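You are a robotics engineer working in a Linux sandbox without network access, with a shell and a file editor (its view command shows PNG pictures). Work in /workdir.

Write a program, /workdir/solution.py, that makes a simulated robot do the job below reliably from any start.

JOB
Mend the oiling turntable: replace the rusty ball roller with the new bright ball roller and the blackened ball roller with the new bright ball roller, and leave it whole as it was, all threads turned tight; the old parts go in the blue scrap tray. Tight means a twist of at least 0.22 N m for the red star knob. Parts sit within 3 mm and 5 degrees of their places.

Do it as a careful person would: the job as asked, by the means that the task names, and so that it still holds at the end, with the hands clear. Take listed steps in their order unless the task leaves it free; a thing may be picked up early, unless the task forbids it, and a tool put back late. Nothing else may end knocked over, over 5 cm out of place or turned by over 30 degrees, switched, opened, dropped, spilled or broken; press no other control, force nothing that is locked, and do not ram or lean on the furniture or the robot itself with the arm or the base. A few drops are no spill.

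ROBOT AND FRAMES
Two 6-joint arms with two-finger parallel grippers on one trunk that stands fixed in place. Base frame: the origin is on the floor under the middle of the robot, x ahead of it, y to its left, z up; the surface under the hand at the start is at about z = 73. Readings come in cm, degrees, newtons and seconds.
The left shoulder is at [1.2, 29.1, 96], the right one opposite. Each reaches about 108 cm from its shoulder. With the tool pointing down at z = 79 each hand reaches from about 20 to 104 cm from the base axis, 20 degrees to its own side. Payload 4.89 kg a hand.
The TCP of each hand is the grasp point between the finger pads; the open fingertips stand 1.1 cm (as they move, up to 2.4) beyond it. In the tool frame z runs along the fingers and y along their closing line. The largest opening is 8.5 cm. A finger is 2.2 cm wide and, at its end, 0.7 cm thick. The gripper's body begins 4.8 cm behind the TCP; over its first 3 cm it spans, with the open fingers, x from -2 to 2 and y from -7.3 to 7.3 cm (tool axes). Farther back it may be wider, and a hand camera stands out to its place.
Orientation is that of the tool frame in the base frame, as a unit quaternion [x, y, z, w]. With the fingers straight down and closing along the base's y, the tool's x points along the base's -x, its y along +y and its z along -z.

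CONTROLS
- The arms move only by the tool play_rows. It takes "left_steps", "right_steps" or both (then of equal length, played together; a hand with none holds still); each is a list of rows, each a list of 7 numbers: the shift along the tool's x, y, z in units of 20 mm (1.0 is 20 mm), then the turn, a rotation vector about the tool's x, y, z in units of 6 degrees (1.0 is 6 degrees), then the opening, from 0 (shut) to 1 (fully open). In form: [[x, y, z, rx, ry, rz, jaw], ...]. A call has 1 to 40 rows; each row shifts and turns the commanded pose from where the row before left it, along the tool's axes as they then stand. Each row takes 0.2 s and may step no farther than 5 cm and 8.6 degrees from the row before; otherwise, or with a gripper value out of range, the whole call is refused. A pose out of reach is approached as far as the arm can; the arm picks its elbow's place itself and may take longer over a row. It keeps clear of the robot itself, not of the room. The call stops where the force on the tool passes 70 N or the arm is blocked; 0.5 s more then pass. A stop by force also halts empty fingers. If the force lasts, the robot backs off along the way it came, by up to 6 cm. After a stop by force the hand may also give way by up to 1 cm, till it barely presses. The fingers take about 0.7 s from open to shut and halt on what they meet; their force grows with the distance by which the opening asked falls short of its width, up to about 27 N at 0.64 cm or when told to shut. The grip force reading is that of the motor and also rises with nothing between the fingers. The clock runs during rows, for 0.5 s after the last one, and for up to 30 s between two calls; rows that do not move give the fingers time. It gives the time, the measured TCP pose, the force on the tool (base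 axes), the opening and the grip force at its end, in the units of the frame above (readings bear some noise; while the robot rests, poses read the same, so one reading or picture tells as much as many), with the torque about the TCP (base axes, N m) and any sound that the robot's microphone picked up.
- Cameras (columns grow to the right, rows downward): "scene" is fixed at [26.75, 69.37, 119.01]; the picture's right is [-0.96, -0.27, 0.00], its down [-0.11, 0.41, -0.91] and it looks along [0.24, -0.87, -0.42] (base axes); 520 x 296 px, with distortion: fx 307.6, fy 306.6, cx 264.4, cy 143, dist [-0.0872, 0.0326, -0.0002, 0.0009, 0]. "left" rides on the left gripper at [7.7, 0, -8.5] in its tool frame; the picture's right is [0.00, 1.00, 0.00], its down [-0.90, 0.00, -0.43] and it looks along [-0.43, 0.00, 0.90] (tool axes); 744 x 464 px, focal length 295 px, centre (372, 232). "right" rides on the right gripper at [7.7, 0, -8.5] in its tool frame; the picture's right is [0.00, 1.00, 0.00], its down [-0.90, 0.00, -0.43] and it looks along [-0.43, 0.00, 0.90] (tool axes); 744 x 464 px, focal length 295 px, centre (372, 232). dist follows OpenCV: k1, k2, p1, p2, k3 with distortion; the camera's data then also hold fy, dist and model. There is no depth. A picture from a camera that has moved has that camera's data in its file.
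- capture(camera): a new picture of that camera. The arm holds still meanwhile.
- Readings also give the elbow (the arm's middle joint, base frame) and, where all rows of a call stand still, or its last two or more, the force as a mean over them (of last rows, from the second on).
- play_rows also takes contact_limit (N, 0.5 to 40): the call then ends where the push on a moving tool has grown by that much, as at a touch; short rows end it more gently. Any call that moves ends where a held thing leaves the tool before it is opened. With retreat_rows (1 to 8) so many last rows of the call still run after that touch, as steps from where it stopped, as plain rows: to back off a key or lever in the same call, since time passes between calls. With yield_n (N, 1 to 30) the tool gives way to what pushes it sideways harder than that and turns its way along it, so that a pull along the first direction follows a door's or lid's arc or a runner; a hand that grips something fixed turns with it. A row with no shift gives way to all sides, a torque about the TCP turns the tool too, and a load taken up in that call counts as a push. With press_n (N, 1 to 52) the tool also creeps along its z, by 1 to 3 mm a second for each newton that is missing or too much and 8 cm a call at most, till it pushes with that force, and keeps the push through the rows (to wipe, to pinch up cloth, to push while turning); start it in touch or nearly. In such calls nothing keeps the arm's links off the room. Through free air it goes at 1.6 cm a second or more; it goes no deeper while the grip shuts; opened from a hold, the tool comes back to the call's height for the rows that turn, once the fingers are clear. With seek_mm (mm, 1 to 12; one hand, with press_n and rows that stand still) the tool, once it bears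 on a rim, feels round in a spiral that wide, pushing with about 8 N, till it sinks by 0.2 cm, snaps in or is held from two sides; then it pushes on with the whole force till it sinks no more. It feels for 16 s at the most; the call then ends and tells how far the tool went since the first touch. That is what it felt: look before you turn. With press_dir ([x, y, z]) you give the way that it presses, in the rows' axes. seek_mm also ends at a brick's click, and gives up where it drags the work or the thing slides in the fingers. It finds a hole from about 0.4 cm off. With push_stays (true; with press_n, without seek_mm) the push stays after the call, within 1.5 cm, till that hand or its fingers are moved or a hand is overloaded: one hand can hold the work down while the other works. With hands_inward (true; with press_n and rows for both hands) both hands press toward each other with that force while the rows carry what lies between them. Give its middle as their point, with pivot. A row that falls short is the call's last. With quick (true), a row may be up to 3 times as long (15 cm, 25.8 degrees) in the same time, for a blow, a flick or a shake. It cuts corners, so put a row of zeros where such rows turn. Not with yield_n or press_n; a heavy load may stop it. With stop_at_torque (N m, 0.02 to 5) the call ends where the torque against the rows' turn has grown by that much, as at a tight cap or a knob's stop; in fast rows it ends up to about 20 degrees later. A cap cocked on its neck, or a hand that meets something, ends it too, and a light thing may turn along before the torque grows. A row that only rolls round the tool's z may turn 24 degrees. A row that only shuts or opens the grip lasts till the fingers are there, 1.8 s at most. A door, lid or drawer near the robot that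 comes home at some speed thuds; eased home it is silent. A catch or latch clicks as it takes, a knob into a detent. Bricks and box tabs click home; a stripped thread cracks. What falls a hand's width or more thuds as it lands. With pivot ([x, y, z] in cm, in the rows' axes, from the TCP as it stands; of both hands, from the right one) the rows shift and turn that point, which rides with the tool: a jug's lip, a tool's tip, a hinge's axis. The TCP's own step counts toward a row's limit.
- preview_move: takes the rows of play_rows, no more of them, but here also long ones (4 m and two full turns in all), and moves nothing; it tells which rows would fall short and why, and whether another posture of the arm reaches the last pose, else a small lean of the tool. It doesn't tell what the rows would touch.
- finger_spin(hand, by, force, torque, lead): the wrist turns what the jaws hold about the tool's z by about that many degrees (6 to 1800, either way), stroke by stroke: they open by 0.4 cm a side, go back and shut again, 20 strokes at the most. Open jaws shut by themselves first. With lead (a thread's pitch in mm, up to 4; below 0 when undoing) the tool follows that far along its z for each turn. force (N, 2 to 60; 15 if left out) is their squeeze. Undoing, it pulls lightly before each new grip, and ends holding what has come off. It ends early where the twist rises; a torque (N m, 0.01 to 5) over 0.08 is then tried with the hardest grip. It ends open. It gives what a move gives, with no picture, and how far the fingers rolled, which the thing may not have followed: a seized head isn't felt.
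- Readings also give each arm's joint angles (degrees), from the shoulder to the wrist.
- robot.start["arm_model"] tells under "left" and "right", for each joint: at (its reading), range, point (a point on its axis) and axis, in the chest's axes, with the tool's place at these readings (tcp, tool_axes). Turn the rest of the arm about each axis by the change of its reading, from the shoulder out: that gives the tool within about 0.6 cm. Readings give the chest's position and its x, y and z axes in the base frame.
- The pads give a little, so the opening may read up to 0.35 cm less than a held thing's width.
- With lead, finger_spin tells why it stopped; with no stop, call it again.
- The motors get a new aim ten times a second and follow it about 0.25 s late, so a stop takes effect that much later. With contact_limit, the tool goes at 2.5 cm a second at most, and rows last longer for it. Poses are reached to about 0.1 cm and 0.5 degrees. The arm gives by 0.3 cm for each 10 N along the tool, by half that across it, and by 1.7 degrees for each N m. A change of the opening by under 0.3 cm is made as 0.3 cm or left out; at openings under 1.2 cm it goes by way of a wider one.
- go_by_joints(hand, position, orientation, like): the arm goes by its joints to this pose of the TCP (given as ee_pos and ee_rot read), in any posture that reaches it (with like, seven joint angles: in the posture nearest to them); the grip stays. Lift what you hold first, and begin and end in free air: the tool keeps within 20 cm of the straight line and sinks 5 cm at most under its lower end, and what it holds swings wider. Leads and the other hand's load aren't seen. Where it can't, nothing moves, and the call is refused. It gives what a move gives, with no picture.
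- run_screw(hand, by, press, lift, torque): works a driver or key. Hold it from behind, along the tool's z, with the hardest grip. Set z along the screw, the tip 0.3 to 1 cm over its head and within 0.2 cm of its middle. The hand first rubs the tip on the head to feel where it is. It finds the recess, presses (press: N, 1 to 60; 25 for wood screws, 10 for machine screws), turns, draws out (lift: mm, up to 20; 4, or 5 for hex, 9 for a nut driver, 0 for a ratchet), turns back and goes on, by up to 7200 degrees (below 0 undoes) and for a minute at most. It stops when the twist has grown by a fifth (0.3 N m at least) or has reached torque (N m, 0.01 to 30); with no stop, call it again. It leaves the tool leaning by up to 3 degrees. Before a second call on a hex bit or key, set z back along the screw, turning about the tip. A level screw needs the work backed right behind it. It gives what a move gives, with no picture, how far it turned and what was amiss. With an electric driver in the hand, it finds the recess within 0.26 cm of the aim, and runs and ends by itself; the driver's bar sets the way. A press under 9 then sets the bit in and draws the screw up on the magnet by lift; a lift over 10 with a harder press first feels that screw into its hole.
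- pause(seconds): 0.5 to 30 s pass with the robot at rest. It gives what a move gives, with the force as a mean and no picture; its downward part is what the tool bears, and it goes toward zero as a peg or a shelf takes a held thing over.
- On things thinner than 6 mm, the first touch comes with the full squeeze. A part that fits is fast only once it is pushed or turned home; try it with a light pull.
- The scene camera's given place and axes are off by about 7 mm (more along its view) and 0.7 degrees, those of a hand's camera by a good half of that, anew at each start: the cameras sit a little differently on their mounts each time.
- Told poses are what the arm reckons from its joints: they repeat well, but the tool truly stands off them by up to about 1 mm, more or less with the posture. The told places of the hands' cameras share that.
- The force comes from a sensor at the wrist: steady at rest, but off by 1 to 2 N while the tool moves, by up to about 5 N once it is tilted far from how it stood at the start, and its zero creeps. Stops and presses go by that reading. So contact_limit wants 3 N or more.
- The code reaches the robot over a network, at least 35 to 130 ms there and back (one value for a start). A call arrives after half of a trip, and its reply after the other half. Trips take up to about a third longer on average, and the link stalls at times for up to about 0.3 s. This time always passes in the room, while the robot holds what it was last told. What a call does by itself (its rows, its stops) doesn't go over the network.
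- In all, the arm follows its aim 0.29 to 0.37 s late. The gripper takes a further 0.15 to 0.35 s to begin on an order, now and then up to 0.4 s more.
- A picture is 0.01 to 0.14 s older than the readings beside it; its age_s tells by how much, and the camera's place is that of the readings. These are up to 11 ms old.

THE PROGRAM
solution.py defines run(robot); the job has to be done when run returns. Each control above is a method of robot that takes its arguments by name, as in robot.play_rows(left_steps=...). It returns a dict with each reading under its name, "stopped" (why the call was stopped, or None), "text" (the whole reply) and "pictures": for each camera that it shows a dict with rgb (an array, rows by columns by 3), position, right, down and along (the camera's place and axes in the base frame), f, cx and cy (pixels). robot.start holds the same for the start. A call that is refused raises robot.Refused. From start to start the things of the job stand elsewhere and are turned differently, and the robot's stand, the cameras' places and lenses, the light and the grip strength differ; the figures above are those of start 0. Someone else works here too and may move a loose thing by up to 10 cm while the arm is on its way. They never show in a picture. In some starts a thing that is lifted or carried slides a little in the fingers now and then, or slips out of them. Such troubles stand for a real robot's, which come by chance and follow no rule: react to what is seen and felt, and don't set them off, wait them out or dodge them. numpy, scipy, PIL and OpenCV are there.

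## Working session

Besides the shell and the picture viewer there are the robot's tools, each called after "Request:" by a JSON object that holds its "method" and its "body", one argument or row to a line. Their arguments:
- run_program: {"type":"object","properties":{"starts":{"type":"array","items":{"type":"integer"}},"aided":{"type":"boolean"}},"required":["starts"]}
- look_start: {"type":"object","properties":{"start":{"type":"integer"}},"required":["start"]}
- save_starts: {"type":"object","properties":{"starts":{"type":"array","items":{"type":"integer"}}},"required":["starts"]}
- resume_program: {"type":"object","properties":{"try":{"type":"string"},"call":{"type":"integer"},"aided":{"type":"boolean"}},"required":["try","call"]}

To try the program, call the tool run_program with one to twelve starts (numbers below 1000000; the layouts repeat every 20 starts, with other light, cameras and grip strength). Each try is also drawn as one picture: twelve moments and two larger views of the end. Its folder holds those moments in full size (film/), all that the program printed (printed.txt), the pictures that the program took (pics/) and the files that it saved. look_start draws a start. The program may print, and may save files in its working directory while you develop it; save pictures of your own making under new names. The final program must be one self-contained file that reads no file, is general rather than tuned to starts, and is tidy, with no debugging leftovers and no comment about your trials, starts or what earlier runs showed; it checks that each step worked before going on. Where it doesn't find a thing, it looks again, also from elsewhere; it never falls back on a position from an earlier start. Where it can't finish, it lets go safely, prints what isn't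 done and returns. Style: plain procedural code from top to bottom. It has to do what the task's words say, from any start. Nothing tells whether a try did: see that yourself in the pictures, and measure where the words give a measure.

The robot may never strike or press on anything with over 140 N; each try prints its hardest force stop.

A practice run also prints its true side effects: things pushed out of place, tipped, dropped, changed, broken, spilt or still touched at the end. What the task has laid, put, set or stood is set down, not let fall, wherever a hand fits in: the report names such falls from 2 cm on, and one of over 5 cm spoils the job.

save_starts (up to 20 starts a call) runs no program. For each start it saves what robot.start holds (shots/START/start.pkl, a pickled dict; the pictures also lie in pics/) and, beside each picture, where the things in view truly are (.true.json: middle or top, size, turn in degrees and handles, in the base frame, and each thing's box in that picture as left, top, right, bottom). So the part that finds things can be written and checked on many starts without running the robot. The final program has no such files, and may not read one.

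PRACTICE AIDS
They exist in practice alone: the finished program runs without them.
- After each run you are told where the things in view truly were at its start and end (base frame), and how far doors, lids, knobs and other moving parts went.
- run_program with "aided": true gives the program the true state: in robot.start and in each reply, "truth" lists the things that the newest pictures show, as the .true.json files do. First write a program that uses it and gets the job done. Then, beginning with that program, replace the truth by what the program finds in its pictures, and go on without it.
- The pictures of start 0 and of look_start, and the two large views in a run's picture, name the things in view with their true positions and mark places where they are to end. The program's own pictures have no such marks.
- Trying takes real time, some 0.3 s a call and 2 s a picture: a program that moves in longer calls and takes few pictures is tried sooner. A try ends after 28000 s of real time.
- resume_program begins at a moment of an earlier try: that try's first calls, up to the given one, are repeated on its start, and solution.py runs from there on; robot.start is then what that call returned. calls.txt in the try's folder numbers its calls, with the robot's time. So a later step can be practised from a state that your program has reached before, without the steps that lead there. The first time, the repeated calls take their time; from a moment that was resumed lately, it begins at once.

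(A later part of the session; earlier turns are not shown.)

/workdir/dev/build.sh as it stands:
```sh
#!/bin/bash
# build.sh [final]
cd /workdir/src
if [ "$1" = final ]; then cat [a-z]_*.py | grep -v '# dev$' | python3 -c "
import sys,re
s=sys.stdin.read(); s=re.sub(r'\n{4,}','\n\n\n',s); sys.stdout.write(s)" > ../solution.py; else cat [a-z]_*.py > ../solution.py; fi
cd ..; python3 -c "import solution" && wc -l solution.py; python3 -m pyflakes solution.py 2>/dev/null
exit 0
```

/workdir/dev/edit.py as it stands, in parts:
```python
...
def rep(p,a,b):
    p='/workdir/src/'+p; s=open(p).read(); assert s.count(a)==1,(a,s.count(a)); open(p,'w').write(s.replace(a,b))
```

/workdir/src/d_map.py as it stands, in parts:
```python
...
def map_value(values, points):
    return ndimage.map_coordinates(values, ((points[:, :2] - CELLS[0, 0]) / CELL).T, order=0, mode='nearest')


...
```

```bash
cd /workdir; cat src/e_find.py src/e_roller.py
```

```text
# ---------------------------------------------------------------- finding things

def survey(job, shift=0.0):
    """Pictures of the whole bench."""
    rise(job, 26)
    set_opening(job, FULL_GAP)
    views = []
    for x, y, z, yaw, pitch in ((40, 16, 38, 0, 5), (44, 30, 38, 0, -15), (30, 17, 35, 0, -15), (44, 0, 38, 0, -15),
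                                (38, -27, 36, 0, -10), (28, -18, 35, 0, 5), (33, -14, 32, -90, 0), (33, -42, 32, 90, 0)):
        turn_to(job, yaw, pitch)
        move(job, np.array([x + shift, y + 2 * shift, z]) - hand_axes(yaw, pitch) @ CAMERA)
        views.append(look(job))
    return views


def views_of(job, place, height=16.0, yaw=0.0):
    """Two pictures of a place from above, a hand's width apart."""
    rise(job)
    turn_to(job, yaw)
    job.opening = FULL_GAP
    ahead, left = hand_axes(yaw)[:2, :2].T * [[-1], [1]]
    spots = [place[:2] + 2.5 * ahead + aside * left for aside in (6, -3)]
    views = []
    for spot in sorted(spots, key=lambda spot: np.linalg.norm(spot - tcp(job)[:2])):
        move(job, np.r_[spot, height])
        views.append(look(job))
    return views


def pockets(job):
    return circle(np.radians(job.pocket_angle + 72 * np.arange(5)), np.r_[job.stud[:2], SEAT['roller']], POCKET_CIRCLE)


def spot_part(job, views, name, xs, ys, feet, enough=0.3):
    """The place in an area that shows an upright part's rings and colour best, if any does so well enough."""
    part, cell = PARTS[name], xs[1] - xs[0]
    inner, outer, face_height = part.face
    pad = int(outer / cell)
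    radii = np.hypot(*np.mgrid[-pad:pad + 1, -pad:pad + 1]) * cell
    band = ((radii > inner) & (radii < outer)).astype(np.float32)
    allowed = np.ones((len(xs), len(ys)), bool)
    for place in others(job, name):
        allowed &= np.linalg.norm(plane(xs, ys, 0)[..., :2] - place[:2], axis=2) > 2.0
    best, best_score = None, 0.0
    for foot in feet:
        face = plane(xs, ys, foot + face_height)
        total = count = 0
        for view in views:
            seen = in_sight(job, view, face)
            coloured = cv2.filter2D(np.float32(shows(job, view, face, part.colour)), -1, band / band.sum())
            total = total + seen * np.minimum(coloured / 0.6, 1) ** 2 * rings_map(job, view, xs, ys, part.rings, foot)
            count = count + seen
        score = allowed * total / np.maximum(count, min(2, len(views)))
        i, j = np.unravel_index(score.argmax(), score.shape)
        if score[i, j] > best_score:
            best, best_score = np.array([xs[i], ys[j], foot]), score[i, j]
    log(job, '   spot', name, best, 'score', float(best_score))  # dev
    return best if best_score > enough else None


def others(job, name):
    """The places of everything that could be taken for this part."""
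    if name in ('knob', 'disc'):
        return []
    taken = [foot for other, foot in job.places.items() if other != name and (other == 'washer' or 'roller' in other)]
    return taken + list(pockets(job)[job.sound])


def spot_anywhere(job, views, name):
    cell = 0.3 if name == 'disc' else 0.15
    return spot_part(job, views, name, np.arange(16, 70, cell), np.arange(-52, 42, cell), (0, 0.6))


def look_closely(job, name, near, yaw):
    """A part's exact place, if it is within 2 cm of a point. Notes the axis of a roller that has fallen over."""
    part, is_roller = PARTS[name], 'roller' in name
    views = views_of(job, near, 20 if name == 'disc' else 16, yaw)
    xs, ys = (v + np.arange(-2, 2, 0.2 if name == 'disc' else 0.08) for v in near[:2])
    feet = max(near[2], 0) + np.array([-0.6, -0.3, 0, 0.3, 0.6])
    foot = spot_part(job, views, name, xs, ys, feet[feet > -0.2], 0.66 if is_roller else 0.3)
    job.poles.pop(name, None)
    if foot is None and is_roller:
        middle = spot_roller(job, views, name, near, 0, 0.1)
        if middle is None:
            return None
        views += views_of(job, middle, 16, yaw - 90 if yaw > -45 else yaw + 90)
        for span in (1.4, 0.6):
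            score, middle, pole = roller_pose(job, views, name, middle, span, span, directions(1000))
        log(job, '   pose', float(score), middle, pole)  # dev
        if score < 0.15:
            return None
        foot = middle - FLANGE * UP
        if pole[2] < np.cos(np.radians(12)):
            job.poles[name] = pole
            return foot
    if foot is not None and name == 'disc':
        job.cone_angle = cone_angle(job, views, foot)
    return None if foot is None else fit_rings(job, views, part.rings, foot, 1.0)[0]


def guesses(job, name):
    """Where a part may be, and from which side to look: where it was last, round about, anywhere on the bench."""
    last = job.places[name]
    yield last, 0
    for yaw in (0, 80, -90):
        views = views_of(job, last, 26 if name == 'disc' else 22, yaw)
        xs, ys = (v + np.arange(-14, 14, 0.2 if name == 'disc' else 0.12) for v in last[:2])
        yield spot_part(job, views, name, xs, ys, np.arange(0, 9.1, 0.5)), yaw
        if 'roller' in name:
            yield spot_roller(job, views, name, last, 14, 0.13), yaw
    for shift in (0, 4):
        views = survey(job, shift)
        yield spot_anywhere(job, views, name), 0
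        if 'roller' in name:
            yield spot_roller(job, views, name, np.array([45, -5]), 40, 0.08), 0


def follow_turntable(job, name, foot):
    """A part that is found as high as its seat, but elsewhere, shows that the whole turntable has been moved."""
    shift = (foot - job.stud) * [1, 1, 0]
    if name in SEAT and abs(foot[2] - SEAT[name]) < 0.3 and np.linalg.norm(shift) > 0.6:
        job.places.update({other: place + shift for other, place in job.places.items()
                           if other in SEAT and other != name and place[2] > SEAT['bush']})
        job.stud = job.stud + shift


def find(job, name):
    job.ground = ground(job, name)
    for near, yaw in guesses(job, name):
        foot = None if near is None else look_closely(job, name, near, yaw)
        if foot is not None:
            job.places[name] = foot
            follow_turntable(job, name, foot)
            log(job, 'FOUND', name, foot, job.poles.get(name, ''), true(job, name))  # dev
            return foot
    raise Unfinished(f'the {name} is nowhere to be seen')


def cone_angle(job, views, foot):
    """The direction of one of the disc's three cones."""
    angles = np.radians(np.arange(360))
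    points = circle(angles, foot + 2 * UP, 7.5)[None]
    yellow = sum(shows(job, view, points, 'yellow')[0] for view in views)
    return np.degrees(np.angle(np.sum(yellow * np.exp(3j * angles)))) / 3


def spot_tray(job, views):
    """Of the patches that all pictures see blue at the height of the tray's rim, the one most like the tray."""
    xs, ys = np.arange(14, 72, 0.2), np.arange(-50, 50, 0.2)
    rim = plane(xs, ys, 3.0)
    seen = [in_sight(job, view, rim) for view in views]
    blue = sum(shows(job, view, rim, 'blue') & sight for view, sight in zip(views, seen))
    labels, _ = ndimage.label(ndimage.binary_fill_holes((blue > 0) & (blue > 0.75 * sum(seen))))
    patches = []
    for label in 1 + np.flatnonzero(np.bincount(labels.ravel())[1:] > 600):
        middle, sides, angle = cv2.minAreaRect(rim[labels == label][:, :2].astype(np.float32))
        log(job, 'tray', np.array(middle), np.array(sides), float(angle), true(job, 'blue scrap'))  # dev
        turn = Rotation.from_euler('z', angle + 90 * (sides[1] > sides[0]), degrees=True).as_matrix()
        patches.append(SimpleNamespace(middle=np.array(middle), axes=turn[:2, :2], misfit=abs(np.sort(sides) - [10, 13]).max()))
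    return min(patches, key=lambda patch: patch.misfit, default=None)


def find_tray(job):
    """Look at the tray from above until it is seen whole."""
    for height, yaw in ((22, 0), (22, 0), (28, -90), (28, 80), (28, 0)):
        tray = spot_tray(job, views_of(job, job.tray.middle, height, yaw))
        job.tray = tray or spot_tray(job, survey(job)) or job.tray
        if tray and tray.misfit < 1.4:
            return
    raise Unfinished('the blue tray is nowhere to be seen')


def read_base(job):
    """Measure the bare base, and tell the colour of the roller in each pocket (None if there is none)."""
    views = views_of(job, job.stud, 19)
    try:
        job.stud = measure(job, views, BASE_RINGS, job.stud, 2)
    except Mishap:
        job.stud = best_rings(job, views_of(job, job.stud, 28), BASE_RINGS[:1], job.stud, 12, 0.25)[0]
        views = views_of(job, job.stud, 19)
        job.stud = measure(job, views, BASE_RINGS, job.stud, 2)
    xs, ys = (v + np.arange(-7.5, 7.5, 0.1) for v in job.stud[:2])
    filled, empty = (np.mean([rings_map(job, view, xs, ys, rings, SEAT['roller']) for view in views], 0)
                     for rings in (ROLLER['rings'], POCKET_RINGS))
    turns = job.pocket_angle + np.arange(-36, 36, 0.25)
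    spots = (circle(np.radians(turns[:, None] + 72 * np.arange(5)), 7.5, POCKET_CIRCLE)[..., :2] / 0.1).transpose(2, 0, 1)
    filled, empty = (ndimage.map_coordinates(score, spots, order=1) for score in (filled, empty))
    best = (np.maximum(filled, 0.8 * empty)).sum(1).argmax()
    job.pocket_angle = turns[best]
    colours = []
    for pocket, score in zip(pockets(job), filled[best]):
        face = np.stack([circle(np.linspace(0, 6.2, 30), pocket + [0, 0, 2.35], radius) for radius in (0.9, 1.05, 1.2)])
        votes = {colour: sum(shows(job, view, face, colour).sum() for view in views) for colour in ('steel', 'rust', 'soot')}
        colours.append(max(votes, key=votes.get) if score > 0.4 else None)
        log(job, '   pocket', pocket, 'score', float(score), {k: int(v) for k, v in votes.items()}, np.median(tints(sample(views[0].image, project(job, views[0], face))).reshape(-1, 3), 0) - job.grey)  # dev
    log(job, 'BASE', job.stud, float(job.pocket_angle), colours, true(job, 'base'))  # dev
    return colours


# ---------------------------------------------------------------- getting to know the scene

def fit_mount(job, views):
    """Solve for the camera's mount and the stud's place from the knob's hole and the disc's rim."""
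    marks = [(radius, SEAT[name] + height) for name in ('knob', 'disc') for radius, height in PARTS[name].rings[:1]]
    spreads = np.r_[0.4, 0.4, 0.4, 0.007, 0.007, 0.007, 1, 1, 0.02, 0.02]
    guess = np.r_[np.zeros(6), job.stud[:2], 0, 0]

    def model(numbers):
        camera = SimpleNamespace(mount=numbers[:6], bench=job.bench)
        middles = numbers[6:8], numbers[6:8] + numbers[8:]
        return camera, [(np.r_[middle, height], radius) for middle, (radius, height) in zip(middles, marks)]

    def middles_seen(numbers):
        camera, rings = model(numbers)
        return np.ravel([[project(camera, view, middle) for middle, _ in rings] for view in views])

    found = np.ravel([[project(job, view, best_rings(job, [view], [mark], job.stud, 2.2, cell)[0] + [0, 0, mark[1]])
                       for mark, cell in zip(marks, (0.05, 0.15))] for view in views])
    rough = least_squares(lambda trial: np.r_[4 * soften(middles_seen(trial) - found, 4), (trial - guess) / spreads], guess).x
    numbers, share = fit_edges(views, model, rough, spreads, (6, 3, 1.5))
    job.mount, job.stud = numbers[:6], np.r_[numbers[6:8], 0]
    log(job, 'mount', numbers[:3], numbers[3:6] * 100, 'stud', job.stud, 'disc', numbers[8:], 'bench', float(job.bench), 'share', float(share), true(job, 'base'))  # dev
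    return share > 0.55


def calibrate(job):
    """Find the camera's true place by looking at the turntable from all sides, and the bench's height by touch."""
    move(job, job.stud + [0, 0, 24])
    views = []
    for yaw, aside in ((90, 5), (0, -5), (-90, 5), (-170, -5)):
        turn_to(job, yaw)
        for place in sorted([job.stud + [0, 0, 15], job.stud + [-1, 0, 22] + aside * hand_axes(yaw)[:, 1]],
                            key=lambda place: np.linalg.norm(place - tcp(job))):
            go(job, place)
            views.append(look(job))
    if not fit_mount(job, views):
        return False
    go(job, job.stud + [0, 0, CLEAR])
    turn_to(job, 0)
    set_opening(job, 0)
    on_knob = job.stud + [0, 0, SEAT['knob'] + PARTS['knob'].top + fingertip(0) - 0.03]
    go(job, on_knob + [0, 0, 1.5])
    higher = lower(job, on_knob - [0, 0, 1.5], 3, 0.1) - 1.5
    if not job.last['stopped']:
        return False
    job.bench += higher
    rise(job)
    if not fit_mount(job, views):
        return False
    job.places.update({name: job.stud + [0, 0, SEAT[name]] for name in ('knob', 'washer', 'disc')})
    job.cone_angle = job.first_cone_angle = cone_angle(job, views, job.places['disc'])
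    return True


def get_bearings(job):
    park_right_hand(job)
    for shift in (0, 4, -4):
        views = survey(job, shift)
        job.grey = np.nanmedian([bare_bench(job, view)[1] for view in views], 0)
        job.stud, score = best_rings(job, views[:6], [(9.5, SEAT['disc'] + 1.14)], np.array([48, -5, 0]), 35, 0.4)
        log(job, 'turntable', job.stud, float(score), 'grey', job.grey)  # dev
        if score < 0.15 or not calibrate(job):
            continue
        job.tray = spot_tray(job, views)
        for name in ('first new roller', 'second new roller'):
            job.places.pop(name, None)
            foot = spot_anywhere(job, views, name)
            if foot is not None:
                job.places[name] = foot
        if job.tray and len(job.places) == 5:
            find_tray(job)
            map_bench(job, views)
            return
    raise Unfinished('the turntable, the tray and both new rollers were not all found')



# ---------------------------------------------------------------- a roller in any attitude

def directions(count):
    """Unit vectors spread evenly over the sphere."""
    up, around = np.linspace(-1, 1, count), 2.39996 * np.arange(count)
    return np.c_[np.sqrt(1 - up ** 2) * np.cos(around), np.sqrt(1 - up ** 2) * np.sin(around), up]


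def roller_outlines(poles, eye, has_ball):
    """For each direction of a roller's axis, the short strokes that outline it for an eye in this direction.

    Returns their middles, counted from the middle of the flange, and their extents (zero where hidden).
    """
    pole = poles[:, None]
    side = np.cross(pole, eye) + 1e-9
    lean, facing = np.linalg.norm(side, axis=2, keepdims=True), pole @ eye[:, None]
    side, front = side / lean, np.cross(side / lean, pole)
    angles = np.linspace(0, 2 * np.pi, 40, endpoint=False)[:, None]
    cos, sin = np.cos(angles), np.sin(angles)
    cap = facing + 0.33 * lean * sin
    points, strokes = [], []
    for radius, height, seen in ((0.71, 2.45, cap > 0.15), (1.4, 2.22, (sin > 0) | (cap > 0)),
                                 (1.4, 1.2, (sin > 0) | (facing < 0) & ((abs(cos) > 0.79) | (lean < 0.25))),
                                 (1.1, 0.0, (facing < 0) | (lean * sin > 0.25 * facing))):
        points.append(height * pole + radius * (cos * side + sin * front))
        strokes.append(seen * radius * angles[1] * (cos * front - sin * side))
    heights = np.arange(0.1, 2.2, 0.2)[:, None]
    for sign in (-1, 1):
        points.append(heights * pole + sign * np.where(heights > 1.2, 1.4, 1.1) * side)
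        strokes.append(((heights > 1.2) | ((1.2 - heights) * lean > 0.87 * facing)) * 0.3 * pole)
    arc, crown = np.linspace(-0.9, 0.9, 9)[:, None], np.cross(eye, side)
    points.append(1.95 * pole + 0.85 * (np.cos(arc) * crown + np.sin(arc) * side))
    seen = has_ball & (lean * np.cos(arc) > 0.59) & (facing > -0.3)
    strokes.append(seen * 0.38 * (np.cos(arc) * side - np.sin(arc) * crown))
    return np.concatenate(points, 1) - FLANGE * pole, np.concatenate(strokes, 1)


def sharp_edges(job, view, xs, ys, height):
    """For each of twelve directions, how much a sharp edge running that way stands out at each place on a level."""
    cell = xs[1] - xs[0]
    level = np.log(np.maximum(sample(view.image, project(job, view, plane(xs, ys, height))), 0) + 20)
    level -= cv2.GaussianBlur(level, (0, 0), 0.15 / cell)
    gx, gy = cv2.Sobel(level, -1, 0, 1), cv2.Sobel(level, -1, 1, 0)
    across = np.dstack([((gy * np.cos(way) - gx * np.sin(way)) ** 2).sum(2) for way in np.arange(12) * np.pi / 12])
    strength = np.float32(across / (across + (4.8 * cell) ** 2))
    return cv2.GaussianBlur(strength, (0, 0), 0.04 / cell) - cv2.GaussianBlur(strength, (0, 0), 0.5 / cell)


def outline_scores(job, view, name, poles, middles, cell):
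    """How well the picture's edges follow a roller's outline, for each axis and each of some close-lying middles."""
    centre, camera = middles.mean(0), view.position - [0, 0, job.bench]
    eye = (camera - centre) / np.linalg.norm(camera - centre)
    points, strokes = (v[..., :2] - v[..., 2:] * eye[:2] / eye[2] for v in roller_outlines(poles, eye, 'new' in name))
    lengths = np.linalg.norm(strokes, axis=2)
    weights = np.float32(lengths / np.sqrt(18 * lengths.sum(1, keepdims=True)))
    ways = np.rint(np.arctan2(strokes[..., 1], strokes[..., 0]) * 12 / np.pi).astype(int) % 12
    spots = (camera + (middles - camera) * (centre[2] - camera[2]) / (middles[:, 2:] - camera[2]))[:, :2]
    spot_cells = np.rint((spots - spots.min(0)) / cell).astype(int)
    pad = int(abs(points).max() / cell) + 4
    xs, ys = (low + cell * np.arange(-pad, count + pad + 1) for low, count in zip(spots.min(0), spot_cells.max(0)))
    edges = np.moveaxis(sharp_edges(job, view, xs, ys, centre[2]), 2, 0).copy()
    shifted = np.lib.stride_tricks.sliding_window_view(edges, spot_cells.max(0) + 1, (1, 2))
    return np.array([np.tensordot(weight[weight > 0], shifted[way, i, j][weight > 0], 1)[tuple(spot_cells.T)]
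                     for weight, way, (i, j) in zip(weights, ways, np.rint(points / cell + pad).astype(int).swapaxes(1, 2))])


def roller_pose(job, views, name, near, span, depth, poles):
    """The best score, flange middle and axis for a roller within span of a point and depth of its height."""
    cell = 0.07 if span < 1 else 0.12
    steps = np.arange(-span, span, cell)
    middles = np.concatenate([plane(near[0] + steps, near[1] + steps, height)
                              for height in np.arange(max(near[2] - depth, 0.8), near[2] + depth, 2.5 * cell)])
    views = [view for view in views if in_sight(job, view, near[None, None]).all()]
    if len(views) < 2:
        return 0.0, near, UP
    around = circle(np.arange(8) * np.pi / 4, 0, 0.8)
    colours = ('steel', 'soot') if 'new' in name else (PARTS[name].colour,)
    coloured = np.mean([sum(shows(job, view, middles + shift, colour) for colour in colours)
                        for view in views for shift in around], 0).ravel()
    trust, middles = np.clip(4 * coloured - 1, 0, 1), middles.reshape(-1, 3)
    over = middles[:, 2] - map_value(job.ground, middles)
    trust *= over > 0.35
    for place in others(job, name):
        trust *= np.linalg.norm(middles[:, :2] - place[:2], axis=1) > 2.0
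    if trust.max() < 0.5:
        return 0.0, near, UP
    profile = np.array([(1.1, 0), (1.4, 1.2), (1.4, 2.22), (0.4, 2.7) if 'new' in name else (0.71, 2.45)]) - [0, FLANGE]
    resting = (np.c_[np.sqrt(1 - poles[:, 2] ** 2), -poles[:, 2]] @ profile.T).max(1, keepdims=True)
    trust = trust * np.where(abs(over - resting) < 0.22, 1.0, 0.78)  # most lie on a level
    score = trust * np.mean([outline_scores(job, view, name, poles, middles, cell) for view in views], 0)
    i, j = np.unravel_index(score.argmax(), score.shape)
    return score[i, j], middles[j], poles[i]


def spot_roller(job, views, name, near, span, enough):
    """Search an area for a roller that may lie any way. Returns the middle of its flange, or None."""
    shifts = 5.0 * np.arange(-(span // 5), span // 5 + 1)
    rough = [roller_pose(job, views, name, tile, 2.6, 2.1, directions(250))
             for tile in plane(near[0] + shifts, near[1] + shifts, 2.9).reshape(-1, 3)]
    fine = [roller_pose(job, views, name, middle, 0.7, 0.7, directions(1000))
            for _, middle, _ in sorted(rough, key=lambda found: -found[0])[:4]]
    log(job, '   rough', [(round(float(a), 2), b.round(1).tolist()) for a, b, c in fine])  # dev
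    score, middle, _ = max(fine, key=lambda found: found[0])
    return middle if score > enough else None
```

```bash
cd /workdir; cat src/f_handle.py
```

```text
# ---------------------------------------------------------------- taking and placing parts

def hold(job, name, foot):
    """Note how a part that stands upright at this place lies in the hand."""
    job.held = SimpleNamespace(name=name, offset=axes(job).T @ (foot - tcp(job)), pitch=job.pitch, upright=True)
    check_hold(job, just_gripped=True)


def close_on(job, name):
    set_opening(job, 0)
    log(job, 'closed', name, feel(job))  # dev
    if abs(gap(job) - PARTS[name].width) > 0.45:
        raise Mishap(f'the fingers did not close on the {name}')


def hand_for(job, foot):
    """Where the TCP has to be for the held part to stand at this place."""
    return foot - hand_axes(job.yaw, job.pitch) @ job.held.offset


def take(job, name):
    """Grip a part that has just been found, with a last look from right above it."""
    part, foot = PARTS[name], job.places[name]
    turn_to(job, *choose_attitude(job, name, foot + part.grip * UP, np.zeros(3), all_round((0, 12, -12)))[1:])
    job.opening = part.width + 1.6
    go(job, np.r_[foot[:2], CLEAR])
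    job.blocked_yaws.append(job.yaw)
    if lower(job, foot + (part.grip + (5.5 if name == 'disc' else 3.5)) * UP, 4, 0.5) > 0.5:
        raise Mishap(f'the hand met something above the {name}')
    foot = job.places[name] = measure(job, [look(job)], part.rings, foot)
    settle(job, foot + (part.grip + 1.6) * UP, 0.09)
    if name == 'washer' and foot[2] < SEAT['washer'] - 0.5:
        touching = foot + fingertip(job.opening) * UP
        if lower(job, touching - 0.5 * UP, 3, 0.15) > 0.75:
            raise Mishap('a finger came down on the washer')
        foot[2] = tcp(job)[2] - fingertip(gap(job))
        go(job, foot + (fingertip(part.width) + 0.05) * UP)
    elif lower(job, foot + part.grip * UP, 5) > 0.4:
        raise Mishap(f'a finger met something beside the {name}')
    close_on(job, name)
    job.blocked_yaws.pop()
    hold(job, name, foot)


def check_hold(job, just_gripped=False):
    """See how the part lies in the fingers. One that seems to have moved toward the camera's side has slid down."""
    name, part = job.held.name, PARTS[job.held.name]
    view = look(job)
    if not job.held.upright:
        return view
    expected = in_hand(job, view, job.held.offset)
    foot, score = best_rings(job, [view], part.rings, expected, 1.2, 0.12 if name == 'disc' else 0.06)
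    foot, _, share = fit_rings(job, [view], part.rings, foot)
    fixed = foot  # dev
    aside = (foot - expected) @ view.axes[:, 0]
    if aside > 0.08 and not just_gripped:
        sight = foot + [0, 0, part.rings[-1][1]] - in_hand(job, view, CAMERA)
        foot = fit_rings(job, [view], part.rings, foot - sight * aside / (sight @ view.axes[:, 0]))[0]
    loose, lean, loose_share = fit_rings(job, [view], part.rings, foot, 1.0, 0.0, 5.0)  # dev
    job.held.offset = job.held.offset + view.axes.T @ (foot - expected)
    log(job, 'HOLD', name, 'score', float(score), 'fixed', view.axes.T @ (fixed - expected), float(share), 'loose', view.axes.T @ (loose - foot), float(lean), float(loose_share), 'offset', job.held.offset, true_offset(job, view), 'SLID' if aside > 0.08 and not just_gripped else '')  # dev
    return view


def let_go(job):
    name = job.held.name
    job.places[name] = tcp(job) + axes(job) @ job.held.offset
    set_opening(job, PARTS[name].width + 1.4)
    log(job, 'let go', name, job.places[name], feel(job))  # dev


def carry_to(job, foot, liked=None):
    """Carry the held part over a place and turn the hand so that it has room there."""
    carry(job, foot)
    attitudes = all_round([job.held.pitch], job.yaw if liked is None else liked)
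    if job.held.name != 'disc':
        turn_to(job, *choose_attitude(job, job.held.name, foot, job.held.offset, attitudes)[1:])
    go(job, np.r_[hand_for(job, foot)[:2], tcp(job)[2]])


def nudges(step):
    """Small shifts to try, nearest first, when a part does not go down."""
    yield np.zeros(3)
    for radius, count in ((step, 6), (2 * step, 10)):
        yield from circle(np.arange(count) * 2 * np.pi * (count // 2 + 1 if count > 6 else 1) / count + np.pi, 0, radius)


def set_down(job, foot):
    """Lower the held part until it stands, and let go of it. A spot that proves to be taken is marked on the map.

    The disc, whose rim may catch on a neighbour in a tight gap, is first tried a little to each side.
    """
    name = job.held.name
    shifts, slow_below, stands_below = (nudges(0.35), 3.0, 0.9) if name == 'disc' else ([np.zeros(3)], 2.0, 1.5)
    for shift in shifts:
        goal = hand_for(job, foot) + shift
        if shift.any():
            go(job, np.r_[goal[:2], tcp(job)[2]])
        lower(job, goal + slow_below * UP, 5, 0.5)
        high = lower(job, goal - UP, 3, 0.3) - 1
        if high > 0.8:
            high = lower(job, goal - UP, 6, 0.3) - 1
        log(job, 'set down', name, shift, float(high), feel(job))  # dev
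        if high < stands_below:
            return let_go(job)
        go(job, tcp(job) + 0.6 * UP)
    job.heights[distances(foot) < 2.5] = np.ceil(high)
    raise Mishap(f'the {name} met something on its way down')


def put_aside(job):
    """Stand what the hand holds on a free spot, and open the hand."""
    if job.held:
        spot = free_spot(job, job.held.name, PARTS[job.held.name].radius + 4)
        carry_to(job, spot)
        set_down(job, spot)
    elif job.opening == 0:
        set_opening(job, min(gap(job) + 1.5, FULL_GAP))
    rise(job)


def take_fallen(job, name):
    """Grip a roller that lies or leans, across its flange or, where there is no room for that, by its ends.

    Returns the hand's yaw from the roller's axis. A half turn, with the camera over the ball, is the best.
    """
    middle, pole = job.places[name] + FLANGE * UP, job.poles[name]
    toward, depth = np.degrees(np.arctan2(pole[1], pole[0])), fingertip(PARTS[name].width) - 0.6
    dislikes = {180: 0.0, 0: 0.3, 90: 0.55, 270: 0.55} if abs(pole[2]) < 0.37 else {180: 0.0, 0: 0.2}
    attitudes = [((toward + turn + 215) % 360 - 215, 0.0, dislike) for turn, dislike in dislikes.items()]
    on_its_head = pole[2] < -0.97
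    _, yaw, _ = choose_attitude(job, name, middle, depth * UP, all_round([0.0]) if on_its_head else attitudes, 0.9)
    turn = 180 if on_its_head else round(yaw - toward) % 360
    goal = middle + depth * UP - 0.3 * pole * (turn % 180 == 90)
    turn_to(job, yaw)
    job.opening = PARTS[name].width + 1.6
    job.blocked_yaws.append(yaw)
    go(job, np.r_[goal[:2], CLEAR])
    if lower(job, goal + 2.5 * UP, 4, 0.5) > 0.4 or lower(job, goal, 3, 0.3) > 0.45:
        raise Mishap(f'a finger met something beside the {name}')
    close_on(job, name)
    job.blocked_yaws.pop()
    job.held = SimpleNamespace(name=name, offset=axes(job).T @ (job.places[name] - tcp(job)), pitch=0.0, upright=False)
    return turn


def stand_up(job, name):
    """Set a fallen roller on its foot by leaning the hand over, or else lay it so that the next grip can."""
    tilt = np.degrees(np.arccos(job.poles[name][2]))
    turn = take_fallen(job, name)
    upright = {0: tilt, 180: -tilt}.get(turn, 90.0)
    if PITCH_RANGE[0] - 42 < upright < PITCH_RANGE[1] + 25:
        job.held.pitch = np.clip(upright, *PITCH_RANGE)
    elif turn % 180 == 0:
        job.held.pitch = np.clip(upright - 90 * np.sign(upright), *PITCH_RANGE)
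    job.held.offset -= FLANGE * (UP + UP @ hand_axes(0, job.held.pitch))
    roomy = bare_round(job, name)[::4, ::4] > 5
    if not roomy.any():
        raise Unfinished(f'there is no room on the bench for the {name}')
    spots = np.pad(CELLS[::4, ::4][roomy], ((0, 0), (0, 1)))
    attitudes = all_round([job.held.pitch], (turn + 10) % 360 - 180)
    spot, yaw, pitch = choose_attitude(job, name, spots, job.held.offset, attitudes, 3.0)
    carry(job, spot)
    turn_to(job, yaw, pitch)
    go(job, np.r_[hand_for(job, spot)[:2], tcp(job)[2]])
    set_down(job, spot)


def bring(job, name, is_there, put, pick_up=take):
    """Move a part until a look shows that it is where it belongs."""
    job.blocked_yaws = []
    for _ in range(12):
        try:
            put_aside(job)
            if is_there(find(job, name)):
                return
            if name in job.poles and 'new' in name:
                stand_up(job, name)
            else:
                pick_up(job, name)
                put()
        except Mishap as mishap:
            print(f'Trying again: {mishap}.')
            log(job, 'MISHAP', mishap, feel(job))  # dev
    raise Unfinished(f'the {name} could not be brought to its place')


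def fit_onto(job, seat, rim, step, deep, pushes=()):
    """Lower the held part into its seat. It first has to pass a rim this much higher, and counts as in below deep."""
    for nudge in nudges(step):
        goal = hand_for(job, seat) + nudge
        settle(job, goal + [0, 0, rim + 0.4])
        high = lower(job, goal - [0, 0, 0.3], 3.5, 0.15) - 0.3
        log(job, 'fit', job.held.name, 'nudge', nudge, 'high', float(high), feel(job))  # dev
        for push in pushes:
            if 0.15 < high < rim + 0.1:
                play(job, [np.zeros(6)] * 5, press_n=push, press_dir=[*map(float, -UP @ axes(job))])
                high = tcp(job)[2] - goal[2]
                log(job, 'pushed', push, 'high', float(high), feel(job))  # dev
        if high < deep:
            return
        go(job, tcp(job) + [0, 0, 0.5])
    raise Mishap(f'the {job.held.name} does not go onto its seat')
```

```bash
cd /workdir; cat src/g_steps.py src/z_run.py
```

```text
# ---------------------------------------------------------------- the knob's thread

def regrip_knob(job, height, wrist_angle):
    """Open, wind the wrist back, and grip the knob again where the camera sees it."""
    part = PARTS['knob']
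    set_opening(job, part.width + 1.4)
    roll(job, wrist(job) - wrist_angle)
    job.stud = measure(job, [look(job)], part.rings, job.stud + [0, 0, height]) * [1, 1, 0]
    settle(job, job.stud + [0, 0, height + part.grip], 0.1)
    close_on(job, 'knob')


def knob_is_caught(job):
    """Pull lightly: a knob that is on its thread keeps the hand from rising."""
    here = tcp(job)
    move(job, here + 1.2 * UP, 0.07, contact_limit=3)
    log(job, 'pull', float(tcp(job)[2] - here[2]), feel(job))  # dev
    return tcp(job)[2] < here[2] + 0.25


def unscrew(job, name):
    """Take the knob, turning it off the stud if it is on it."""
    foot = job.places[name]
    if np.linalg.norm((foot - job.stud)[:2]) > 0.6 or foot[2] < SEAT[name] - 0.5:
        return take(job, name)
    height = foot[2] if foot[2] > SEAT[name] + 0.2 else SEAT[name]
    job.opening = PARTS[name].width + 1.4
    go(job, np.r_[job.stud[:2], CLEAR])
    lower(job, job.stud + [0, 0, height + PARTS[name].grip], 5)
    regrip_knob(job, height, -165)
    if height == SEAT[name]:
        play(job, [[0, 0, 0, 0, 0, -1]] * 8, press_n=8)  # the push keeps the base from turning along
        log(job, 'broke', feel(job))  # dev
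    for _ in range(14):
        if not knob_is_caught(job):
            return hold(job, name, job.stud + [0, 0, tcp(job)[2] - PARTS[name].grip])
        if wrist(job) > 0:
            regrip_knob(job, height, -165)
        before = wrist(job)
        roll(job, before - 165, THREAD * (before - 165) / 360, stop_at_torque=0.2)
        log(job, 'undone', feel(job))  # dev
        height = min(height + THREAD * (wrist(job) - before) / 360, STUD_TOP)
    raise Unfinished('the knob does not come off')


def start_thread(job):
    """Set the held knob on the stud and turn it under a light push until it has caught."""
    for nudge in nudges(0.1):
        rise(job, STUD_TOP + 1.2 + PARTS['knob'].grip)
        turn_to(job, heading(job) + 160 - wrist(job), job.held.pitch)
        go(job, tcp(job))
        check_hold(job)
        goal = hand_for(job, job.stud + [0, 0, STUD_TOP]) + nudge
        settle(job, goal + [0, 0, 0.4])
        high = lower(job, goal - [0, 0, 0.6], 3, 0.1) - 0.6
        log(job, 'knob on', float(high), feel(job))  # dev
        roll(job, 320, press_n=4, pivot=[*map(float, job.held.offset)])
        log(job, 'knob turned', feel(job))  # dev
        height = tcp(job)[2] - job.held.offset[2]
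        if knob_is_caught(job):
            job.held = None
            return height
    raise Mishap('the knob does not catch its thread')


def wind(job, rows, step, twist):
    """Turn the knob clockwise, pushing down so that the base stays put. Returns whether it came to bear this twist."""
    play(job, [[0, 0, 0, 0, 0, step / 6]] * rows, press_n=8, stop_at_torque=twist)
    log(job, 'wind', twist, feel(job))  # dev
    return 'torque' in (job.last['stopped'] or '')


def run_down(job, height):
    """Turn the knob down, stroke by stroke, until it meets the washer."""
    for _ in range(14):
        regrip_knob(job, height, 160)
        if wind(job, 40, 8, 0.11) and height < SEAT['knob'] + 0.35:
            return
        height = max(height - THREAD * (160 - wrist(job)) / 360, SEAT['knob'])
    raise Unfinished('the knob does not run down its thread')


def tighten(job):
    """Twist the seated knob slowly, until a fresh grip meets the full twist almost at once."""
    twist, met = 1.35 * TIGHT, False
    for attempt in range(10):
        regrip_knob(job, SEAT['knob'], 60 + 25 * (attempt % 3))
        play(job, [np.zeros(6)] * 4, press_n=8, push_stays=True)
        before, met_before = wrist(job), met
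        met = wind(job, 20, 1.5, twist)
        if met and met_before and before - wrist(job) < 12:
            job.twist = twist
            break
        if not met and attempt > 1:
            twist = max(twist - 0.02, 1.1 * TIGHT)
    set_opening(job, PARTS['knob'].width + 1.4)
    if job.twist < TIGHT:
        raise Unfinished('the knob does not come tight')


# ---------------------------------------------------------------- the steps of the job

def on_stud(job, foot, name, slack=0.25):
    return np.linalg.norm((foot - job.stud)[:2]) < 0.3 and abs(foot[2] - SEAT[name]) < slack


def park(job, name, pick_up=take):
    """Stand a part of the turntable on the bench, keeping the best spot free for the disc."""
    def is_there(foot):
        clear = name == 'disc' or np.linalg.norm((foot - disc_spot)[:2]) > 13
        return clear and foot[2] < 0.3 and np.linalg.norm((foot - job.stud)[:2]) > 10 + PARTS[name].radius - 1

    def put():
        spot = free_spot(job, name, 12) if name == 'disc' else free_spot(job, name, 7.5, disc_spot)
        if name != 'disc':
            carry(job, tcp(job))
            turn_to(job, 0, job.held.pitch)
        carry_to(job, spot)
        check_hold(job)
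        set_down(job, spot)

    disc_spot = free_spot(job, 'disc', 12)
    bring(job, name, is_there, put, pick_up)


def identify_rollers(job):
    for _ in range(3):
        colours = read_base(job)
        if colours.count('rust') == 1 and colours.count('soot') == 1:
            job.sound = [k for k, colour in enumerate(colours) if colour not in ('rust', 'soot')]
            job.worn = {'rusty roller': colours.index('rust'), 'blackened roller': colours.index('soot')}
            job.places.update({name: pockets(job)[k] for name, k in job.worn.items()})
            return
        job.stud = job.stud + [0.5, 0.5, 0]
    raise Unfinished('the worn rollers could not be told from the sound ones')


def scrap(job, name):
    """Stand a worn roller in the tray."""
    def is_there(foot):
        return foot[2] < 1.0 and (tray_offsets(job, foot) < [6, 4.5]).all()

    def pick_up(job, name):
        find_tray(job)
        if name in job.poles:
            take_fallen(job, name)
        else:
            take(job, name)

    def put():
        spots = [np.r_[job.tray.middle + side * job.tray.axes[:, 0], 0.4] for side in (2.2, -2.2, 3.9, -3.9)]
        inside = [foot for other, foot in job.places.items() if other != name and is_there(foot)]
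        spot = max(spots, key=lambda spot: min([4.0] + [np.linalg.norm((spot - foot)[:2]) for foot in inside]))
        carry_to(job, spot)
        view = check_hold(job)
        floor = np.stack([circle(np.linspace(0, 6.2, 30), spot, radius) for radius in (0.7, 1.6, 2.4)])
        seen = in_sight(job, view, floor)
        blue = shows(job, view, floor, 'blue')[seen]
        log(job, 'tray floor', int(seen.sum()), float(blue.mean()))  # dev
        if blue.mean() < 0.6:
            raise Mishap('the tray is not where it was')
        set_down(job, spot)

    bring(job, name, is_there, put, pick_up)


def fit_roller(job, name, number):
    """Stand a new roller in the pocket with this number."""
    def is_there(foot):
        off = foot - pockets(job)[number]
        return name not in job.poles and np.linalg.norm(off[:2]) < 0.35 and abs(off[2]) < 0.3

    def put():
        carry_to(job, pockets(job)[number])
        go(job, hand_for(job, pockets(job)[number] + [0, 0, 6]))
        seat = measure(job, [check_hold(job)], POCKET_RINGS, pockets(job)[number])
        fit_onto(job, seat, 1.2, 0.15, 0.6, (8, 14))
        let_go(job)

    read_base(job)
    bring(job, name, is_there, put)


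def replace_roller(job, worn, new):
    scrap(job, worn)
    fit_roller(job, new, job.worn[worn])


def bush_in_disc(job, view):
    """The place of the bush's foot in the held disc, and how far it has been pushed up."""
    hanging = in_hand(job, view, job.held.offset) - [0, 0, 1.65]
    foot, score = best_rings(job, [view], BUSH_RINGS, hanging, 0.2, 0.04, hanging[2] + np.arange(-0.2, 2.2, 0.1))
    log(job, 'bush', foot - hanging, float(score), true(job, 'bush'))  # dev
    if score < 0.2:
        raise Unfinished('the bush is not in the disc')
    if foot[2] - hanging[2] > 0.25:
        return foot, foot[2] - hanging[2]
    return measure(job, [view], BUSH_RINGS, hanging, 0.4), 0.0


def thread_disc(job):
    """Lower the disc until its bush has taken the stud, feeling round if the bush rides up on it."""
    view = check_hold(job)
    goal = in_hand(job, view, np.zeros(3)) + job.stud + [0, 0, STUD_TOP] - bush_in_disc(job, view)[0]
    settle(job, goal + [0, 0, 0.4], 0.05)
    lower(job, goal - [0, 0, 0.7], 4, 0.15)
    for radius in (0, 0.1, 0.2, 0.3):
        if radius:
            path = goal - [0, 0, 0.7] + circle(np.linspace(0, 4 * np.pi, 30), 0, np.linspace(radius - 0.1, radius, 30)[:, None])
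            path = np.vstack([tcp(job), path, goal - [0, 0, 0.7]])
            play(job, [np.r_[axes(job).T @ shift / 2, 0, 0, 0] for shift in np.diff(path, axis=0)], contact_limit=3)
        if bush_in_disc(job, look(job))[1] == 0:
            return
    raise Mishap('the bush does not take the stud')


def fit_disc(job):
    def pick_up(job, name):
        if read_base(job) != ['steel'] * 5:
            raise Unfinished('the base does not hold five bright rollers')
        take(job, name)

    def put():
        carry(job, job.stud)
        turn_to(job, job.yaw + (job.first_cone_angle - job.cone_angle + 60) % 120 - 60, job.held.pitch)
        go(job, tcp(job))
        thread_disc(job)
        home = np.r_[tcp(job)[:2], hand_for(job, job.stud + [0, 0, SEAT['disc']])[2]]
        high = lower(job, home - [0, 0, 0.4], 4, 0.3) - 0.4
        log(job, 'disc down', float(high), feel(job))  # dev
        let_go(job)

    bring(job, 'disc', lambda foot: on_stud(job, foot, 'disc'), put, pick_up)


def fit_washer(job):
    def put():
        carry_to(job, job.stud + [0, 0, SEAT['washer']], 0)
        go(job, hand_for(job, job.stud + [0, 0, STUD_TOP + 4.5]))
        job.stud = measure(job, [check_hold(job)], BUSH_RINGS, job.stud + [0, 0, SEAT['bush']]) * [1, 1, 0]
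        fit_onto(job, job.stud + [0, 0, SEAT['washer']], STUD_TOP - SEAT['washer'], 0.12, 0.8)
        let_go(job)

    bring(job, 'washer', lambda foot: on_stud(job, foot, 'washer'), put)


def fit_knob(job):
    def put():
        carry_to(job, job.stud + [0, 0, STUD_TOP], 0)
        go(job, hand_for(job, job.stud + [0, 0, STUD_TOP + 4.5]))
        washer = measure(job, [check_hold(job)], PARTS['washer'].rings, job.stud + [0, 0, SEAT['washer']])
        job.stud = washer * [1, 1, 0]
        run_down(job, start_thread(job))
        job.places['knob'] = job.stud + [0, 0, SEAT['knob']]
        tighten(job)

    bring(job, 'knob', lambda foot: job.twist >= TIGHT and on_stud(job, foot, 'knob'), put, unscrew)


def clear_hand(job):
    """Leave the hand empty and well above the bench. What finds no free spot is lowered until it rests."""
    try:
        put_aside(job)
    except (Mishap, Unfinished):
        if job.held:
            lower(job, np.r_[tcp(job)[:2], 1.0], 3, 0.3)
            let_go(job)
    rise(job, 24)

def run(robot):
    job = SimpleNamespace(robot=robot, last=robot.start, opening=FULL_GAP, yaw=0.0, pitch=0.0, held=None,
                          bench=73.0, mount=np.zeros(6), places={}, poles={}, blocked_yaws=[], pocket_angle=0.0, sound=[], twist=0.0)
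    job.calls = 0  # dev
    steps = [('find the things of the job', get_bearings),
             ('take off the knob', park, 'knob', unscrew),
             ('take off the washer', park, 'washer'),
             ('take off the disc', park, 'disc'),
             ('find the worn rollers', identify_rollers),
             ('replace the rusty roller', replace_roller, 'rusty roller', 'first new roller'),
             ('replace the blackened roller', replace_roller, 'blackened roller', 'second new roller'),
             ('put back the disc', fit_disc),
             ('put back the washer', fit_washer),
             ('screw the knob tight', fit_knob)]
    try:
        while steps:
            log(job, '=====', steps[0][0], 'real %.0f' % (time.time() - T0))  # dev
            steps[0][1](job, *steps[0][2:])
            steps.pop(0)
        print(f'The turntable is mended; the knob took a twist of at least {job.twist:.2f} N m.')
    except (Mishap, Unfinished, robot.Refused) as reason:
        print(f'Stopped because {reason}. Not done: ' + '; '.join(step[0] for step in steps) + '.')
        log(job, 'GAVE UP', reason)  # dev
    try:
        clear_hand(job)
    except (Mishap, robot.Refused) as reason:
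        print(f'The hand could not be cleared because {reason}.')
    log(job, 'END real %.0f' % (time.time() - T0))  # dev
```

```bash
cd /workdir; cat dev/t7.py; cat dev/edit.py; ls runs | tail -40
```

```text
exec(open('/workdir/dev/off.py').read())
from multiprocessing import Pool
def work(run):
    L=open(f'/workdir/runs/{run}/log.txt').read().split('\n')
    job,vs=setup(run); job.verbose=False
    out=[]; ns=numbers(run); seen=set()
    for k,l in enumerate(L):
        m=re.search(r'FOUND (.*?) \[(.*?)\]',l)
        if m: job.places[m.group(1)]=nums(m.group(2))
        m=re.search(r'BASE \[(.*?)\] (\S+) \[(.*?)\]',l)
        if m:
            job.stud=nums(m.group(1)); job.pocket_angle=float(m.group(2))
            if not job.sound: job.sound=[i for i,c in enumerate(m.group(3).split(',')) if 'steel' in c]
        m=re.search(r'#(\d+) +pose (\S+) \[(.*?)\] \[(.*?)\]',l)
        if m:
            n=int(m.group(1)); mid=nums(m.group(3))
            key=tuple(np.round(mid[:2]/2))
            name=re.search(r'spot (.*? roller)',[x for x in L[:k] if '   spot' in x][-1]).group(1)
            T=re.search(r'T \[.*',L[k+1]); T=T.group(0) if T else ''
            if key in seen and 'rusty' not in name: continue
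            seen.add(key)
            i=ns.index(n); views=[load(run,c) for c in ns[i-3:i+1]]
            job.ground=ground(job,name)
            middle=spot_roller(job,views[:2],name,mid*[1,1,0],0,0.1)
            res=None
            if middle is not None:
                for span in (1.4,0.6): score,middle,pole=roller_pose(job,views,name,middle,span,span,directions(1000))
                res=(round(float(score),2),(middle-0.31*pole).round(1),round(np.degrees(np.arccos(pole[2]))))
            out.append(f'{run[4:]} #{n} {name[:6]} old {m.group(2)} {mid.round(1)} new {res} {T}')
    return out
with Pool(8) as p:
    for o in p.map(work,sys.argv[1:]): print('\n'.join(o))
def sub(p,a,b,new):
    p='/workdir/src/'+p; s=open(p).read(); i=s.index(a); j=s.index(b,i+1) if b else len(s); open(p,'w').write(s[:i]+new+s[j:])
def rep(p,a,b):
    p='/workdir/src/'+p; s=open(p).read(); assert s.count(a)==1,(a,s.count(a)); open(p,'w').write(s.replace(a,b))
022_start201
022_start202
022_start203
022_start204
022_start205
022_start206
022_start207
022_start208
022_start209
023_start50
023_start51
023_start52
023_start53
023_start54
023_start55
023_start56
023_start57
024_start58
024_start59
024_start64
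024_start73
024_start74
024_start78
024_start79
024_start94
025_start74
026_start64
027_start64
028_start64
029_start64
030_start114
030_start60
030_start61
030_start62
030_start63
030_start65
030_start66
030_start67
030_start68
030_start69
```

```bash
cd /workdir; cat > /tmp/e.py <<'EOF'
exec(open('/workdir/dev/edit.py').read())
rep('e_find.py',"        if score < 0.15:\n            return None\n        foot = middle","        if score < 0.19:\n            return None\n        foot = middle")
rep('e_roller.py',"""    over = middles[:, 2] - map_value(job.ground, middles)
""","""    floor = map_value(job.ground, middles)
    over = middles[:, 2] - floor
""")
rep('e_roller.py',"""    trust = trust * np.where(abs(over - resting) < 0.22, 1.0, 0.78)  # most lie on a level
""","""    propped = np.where(floor > 1, 0.95, 0.78)  # on the bare bench there is little to lean on
    trust = trust * np.where(abs(over - resting) < 0.22, 1.0, propped)
""")
EOF
python3 /tmp/e.py; bash dev/build.sh; time python3 dev/t7.py 030_start114 030_start60 030_start61 030_start62 030_start63 030_start65 030_start66 030_start67 030_start68 030_start69 023_start50
```

```text
1501 solution.py
start114 #244 rusty  old 0.24 [36.1 -5.6  4.1] new (0.29, array([36.2, -5.6,  3.9]), 42) T [36.3, -5.5, 76.7] y-107.0 t49
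start114 #276 rusty  old 0.33 [36.  19.9  1.8] new (0.37, array([35.9, 20.2,  2. ]), 70) T [35.9, 20.3, 74.8] y-17.0 t75
start114 #448 second old 0.25 [49.3 -9.5  1.2] new (0.19, array([48.9, -8.9,  3.9]), 169) T [41.5, -11.7, 75.9] y-88.0 t0
start60 #209 rusty  old 0.27 [46.5 -9.   3.7] new (0.33, array([46.6, -9. ,  3.4]), 24) T [46.7, -9.1, 76.5] y-83.0 t26
start60 #268 first  old 0.24 [ 44.6 -18.6   1.5] new (0.33, array([ 44.8, -18.6,   1.3]), 91) T [44.8, -18.7, 74.4] y158.0 t90
start60 #293 first  old 0.31 [74.  25.3  1.5] new (0.32, array([73.7, 25.3,  1.4]), 71) T [73.8, 25.2, 74.4] y-93.0 t75
start61 #209 rusty  old 0.24 [ 42.1 -19.6   3.8] new (0.28, array([ 42.2, -19.6,   3.8]), 52) T [42.2, -19.7, 76.7] y-96.0 t58
start61 #241 rusty  old 0.34 [30.6 15.2  1.6] new (0.39, array([30.7, 15. ,  1.9]), 88) T [30.7, 14.9, 74.8] y-149.0 t90
start61 #282 first  old 0.31 [ 24.  -31.5   1.5] new (0.33, array([ 24.1, -31.8,   1.5]), 72) T [24.0, -31.9, 74.4] y-155.0 t75
start61 #330 first  old 0.3 [61.4 18.9  1.3] new (0.31, array([61.1, 19. ,  1.4]), 76) T [61.1, 18.9, 74.4] y177.0 t75
start61 #355 first  old 0.31 [61.7 19.5  1.5] new (0.3, array([61.4, 19.5,  1.5]), 88) T [61.4, 19.4, 74.4] y-90.0 t90
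start61 #461 second old 0.09 [ 40.7 -35.2   1.7] new (0.1, array([ 43.5, -34.4,   1.7]), 113) 
start61 #475 second old 0.32 [ 36.7 -40.7   1.2] new (0.32, array([ 36.7, -40.6,   1.5]), 180) T [36.5, -40.7, 74.4] y9.0 t180
start61 #527 second old 0.28 [60.2 19.8  1.5] new (0.27, array([59.9, 19.8,  1.4]), 77) T [60.0, 19.8, 74.4] y124.0 t75
start62 #210 rusty  old 0.29 [ 46.1 -14.8   4. ] new (0.36, array([ 45.9, -14.8,   3.7]), 50) T [45.9, -14.8, 76.7] y-89.0 t54
start62 #241 rusty  old 0.36 [41.3 16.7  1.5] new (0.44, array([41.2, 17. ,  2. ]), 89) T [41.1, 16.9, 74.8] y-161.0 t90
start62 #357 second old 0.21 [ 31.3 -23.5   2.9] new (0.25, array([ 31.5, -23.6,   2.6]), 42) T [31.4, -23.6, 75.7] y-111.0 t45
start62 #406 second old 0.31 [37.6 43.6  2.2] new (0.31, array([37.7, 43.5,  1.5]), 16) T [37.6, 43.6, 74.4] y-105.0 t0
start63 #208 rusty  old 0.28 [48.5 -9.7  3.8] new (0.33, array([48.6, -9.8,  3.5]), 26) T [48.6, -9.8, 76.5] y-76.0 t27
start63 #266 first  old 0.3 [ 39.  -32.3   1.2] new (0.21, array([ 38.8, -32. ,   2.4]), 163) T [32.0, -35.9, 74.4] y171.0 t0
start65 #209 rusty  old 0.17 [ 44.2 -12.4   1.6] new (0.34, array([ 43.1, -12.1,   4.1]), 6) T [43.1, -12.0, 77.1] y-81.0 t0
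start65 #228 rusty  old 0.18 [ 43.9 -12.5   2.1] new (0.35, array([ 43.1, -12. ,   4.2]), 0) T [43.1, -12.0, 77.1] y-81.0 t0
start65 #248 rusty  old 0.17 [ 44.4 -12.5   1.6] new (0.33, array([ 43.1, -12.1,   4.1]), 6) T [43.1, -12.0, 77.1] y-81.0 t0
start65 #269 rusty  old 0.17 [ 43.9 -11.9   1.6] new (0.35, array([ 43.1, -12.1,   4.1]), 9) T [43.1, -12.0, 77.1] y-81.0 t0
start65 #290 rusty  old 0.29 [ 43.1 -12.    4.5] new (0.36, array([ 43.2, -12. ,   4.3]), 6) T [43.2, -12.0, 77.1] y-81.0 t0
start65 #357 first  old 0.3 [ 31.5 -12.2   1.2] new (0.31, array([ 31.3, -12.3,   1.5]), 180) T [31.4, -12.3, 74.4] y25.0 t180
start65 #383 first  old 0.29 [55.1 29.6  1.7] new (0.29, array([55. , 29.5,  1.4]), 72) T [55.0, 29.6, 74.4] y-117.0 t75
start65 #491 second old 0.12 [ 31.7 -20.8   1.8] new (0.12, array([ 31.8, -19.8,   1.4]), 112) 
start65 #505 second old 0.11 [ 33.9 -30.2   1.4] new (0.11, array([ 33.8, -30. ,   1.6]), 118) 
start65 #515 second old 0.3 [ 40.2 -18.5   1.7] new (0.3, array([ 40.5, -18.4,   1.6]), 77) T [40.5, -18.5, 74.4] y-67.0 t75
start66 #209 rusty  old 0.3 [ 40.6 -23.5   3.8] new (0.35, array([ 40.5, -23.5,   3.6]), 25) T [40.5, -23.5, 76.6] y-107.0 t29
start66 #268 first  old 0.19 [ 30.7 -33.3   1.6] new (0.26, array([ 29.9, -31.8,   2.9]), 38) T [29.9, -31.9, 75.8] y-103.0 t38
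start66 #285 first  old 0.25 [ 29.8 -32.2   2.8] new (0.3, array([ 29.8, -32. ,   2.5]), 23) T [29.8, -32.1, 75.5] y-102.0 t21
start67 #266 first  old 0.11 [ 26.4 -22.3   1.7] new (0.11, array([ 26.5, -22.5,   1.7]), 125) 
start67 #280 first  old 0.26 [ 27.6 -37.6   1.2] new (0.26, array([ 27.4, -37.6,   1.4]), 153) T [27.4, -37.5, 74.4] y138.0 t154
start67 #329 first  old 0.17 [ 24.3 -39.7   1.1] new (0.16, array([ 24.4, -39.6,   1.4]), 164) T [28.2, -35.3, 74.4] y-131.0 t90
start67 #358 first  old 0.23 [61.3 30.1  1.5] new (0.23, array([61.5, 30.5,  1.5]), 97) T [53.6, -5.6, 75.9] y-77.0 t0
start68 #206 rusty  old 0.27 [42.8  2.8  4. ] new (0.31, array([42.7,  2.7,  3.5]), 43) T [42.6, 2.7, 76.7] y-92.0 t50
start68 #237 rusty  old 0.31 [38.9 26.1  1.6] new (0.36, array([38.7, 25.9,  1.9]), 85) T [38.6, 25.9, 74.8] y-31.0 t90
start68 #348 second old 0.2 [ 31.5 -19.2   2.6] new (0.27, array([ 31.8, -19.2,   2.6]), 58) T [31.7, -19.3, 75.8] y-101.0 t61
start69 #272 first  old 0.12 [ 37.4 -23.6   1.6] new (0.12, array([ 37.4, -23.3,   1.6]), 81) 
start69 #403 second old 0.1 [ 39.5 -25.2   1.3] new (0.1, array([ 39.3, -25.3,   1.4]), 108) 
start69 #417 second old 0.26 [ 37.3 -27.3   1. ] new (0.11, array([ 37.5, -23.3,   1.5]), 85) T [48.8, -21.0, 74.4] y-1.0 t90
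start50 #324 first  old 0.23 [48.2 -9.7  3.6] new (0.28, array([48.2, -9.6,  3.6]), 28) T [48.2, -9.6, 76.6] y-54.0 t29
real	1m8.798s
user	2m5.013s
sys	0m9.128s
```

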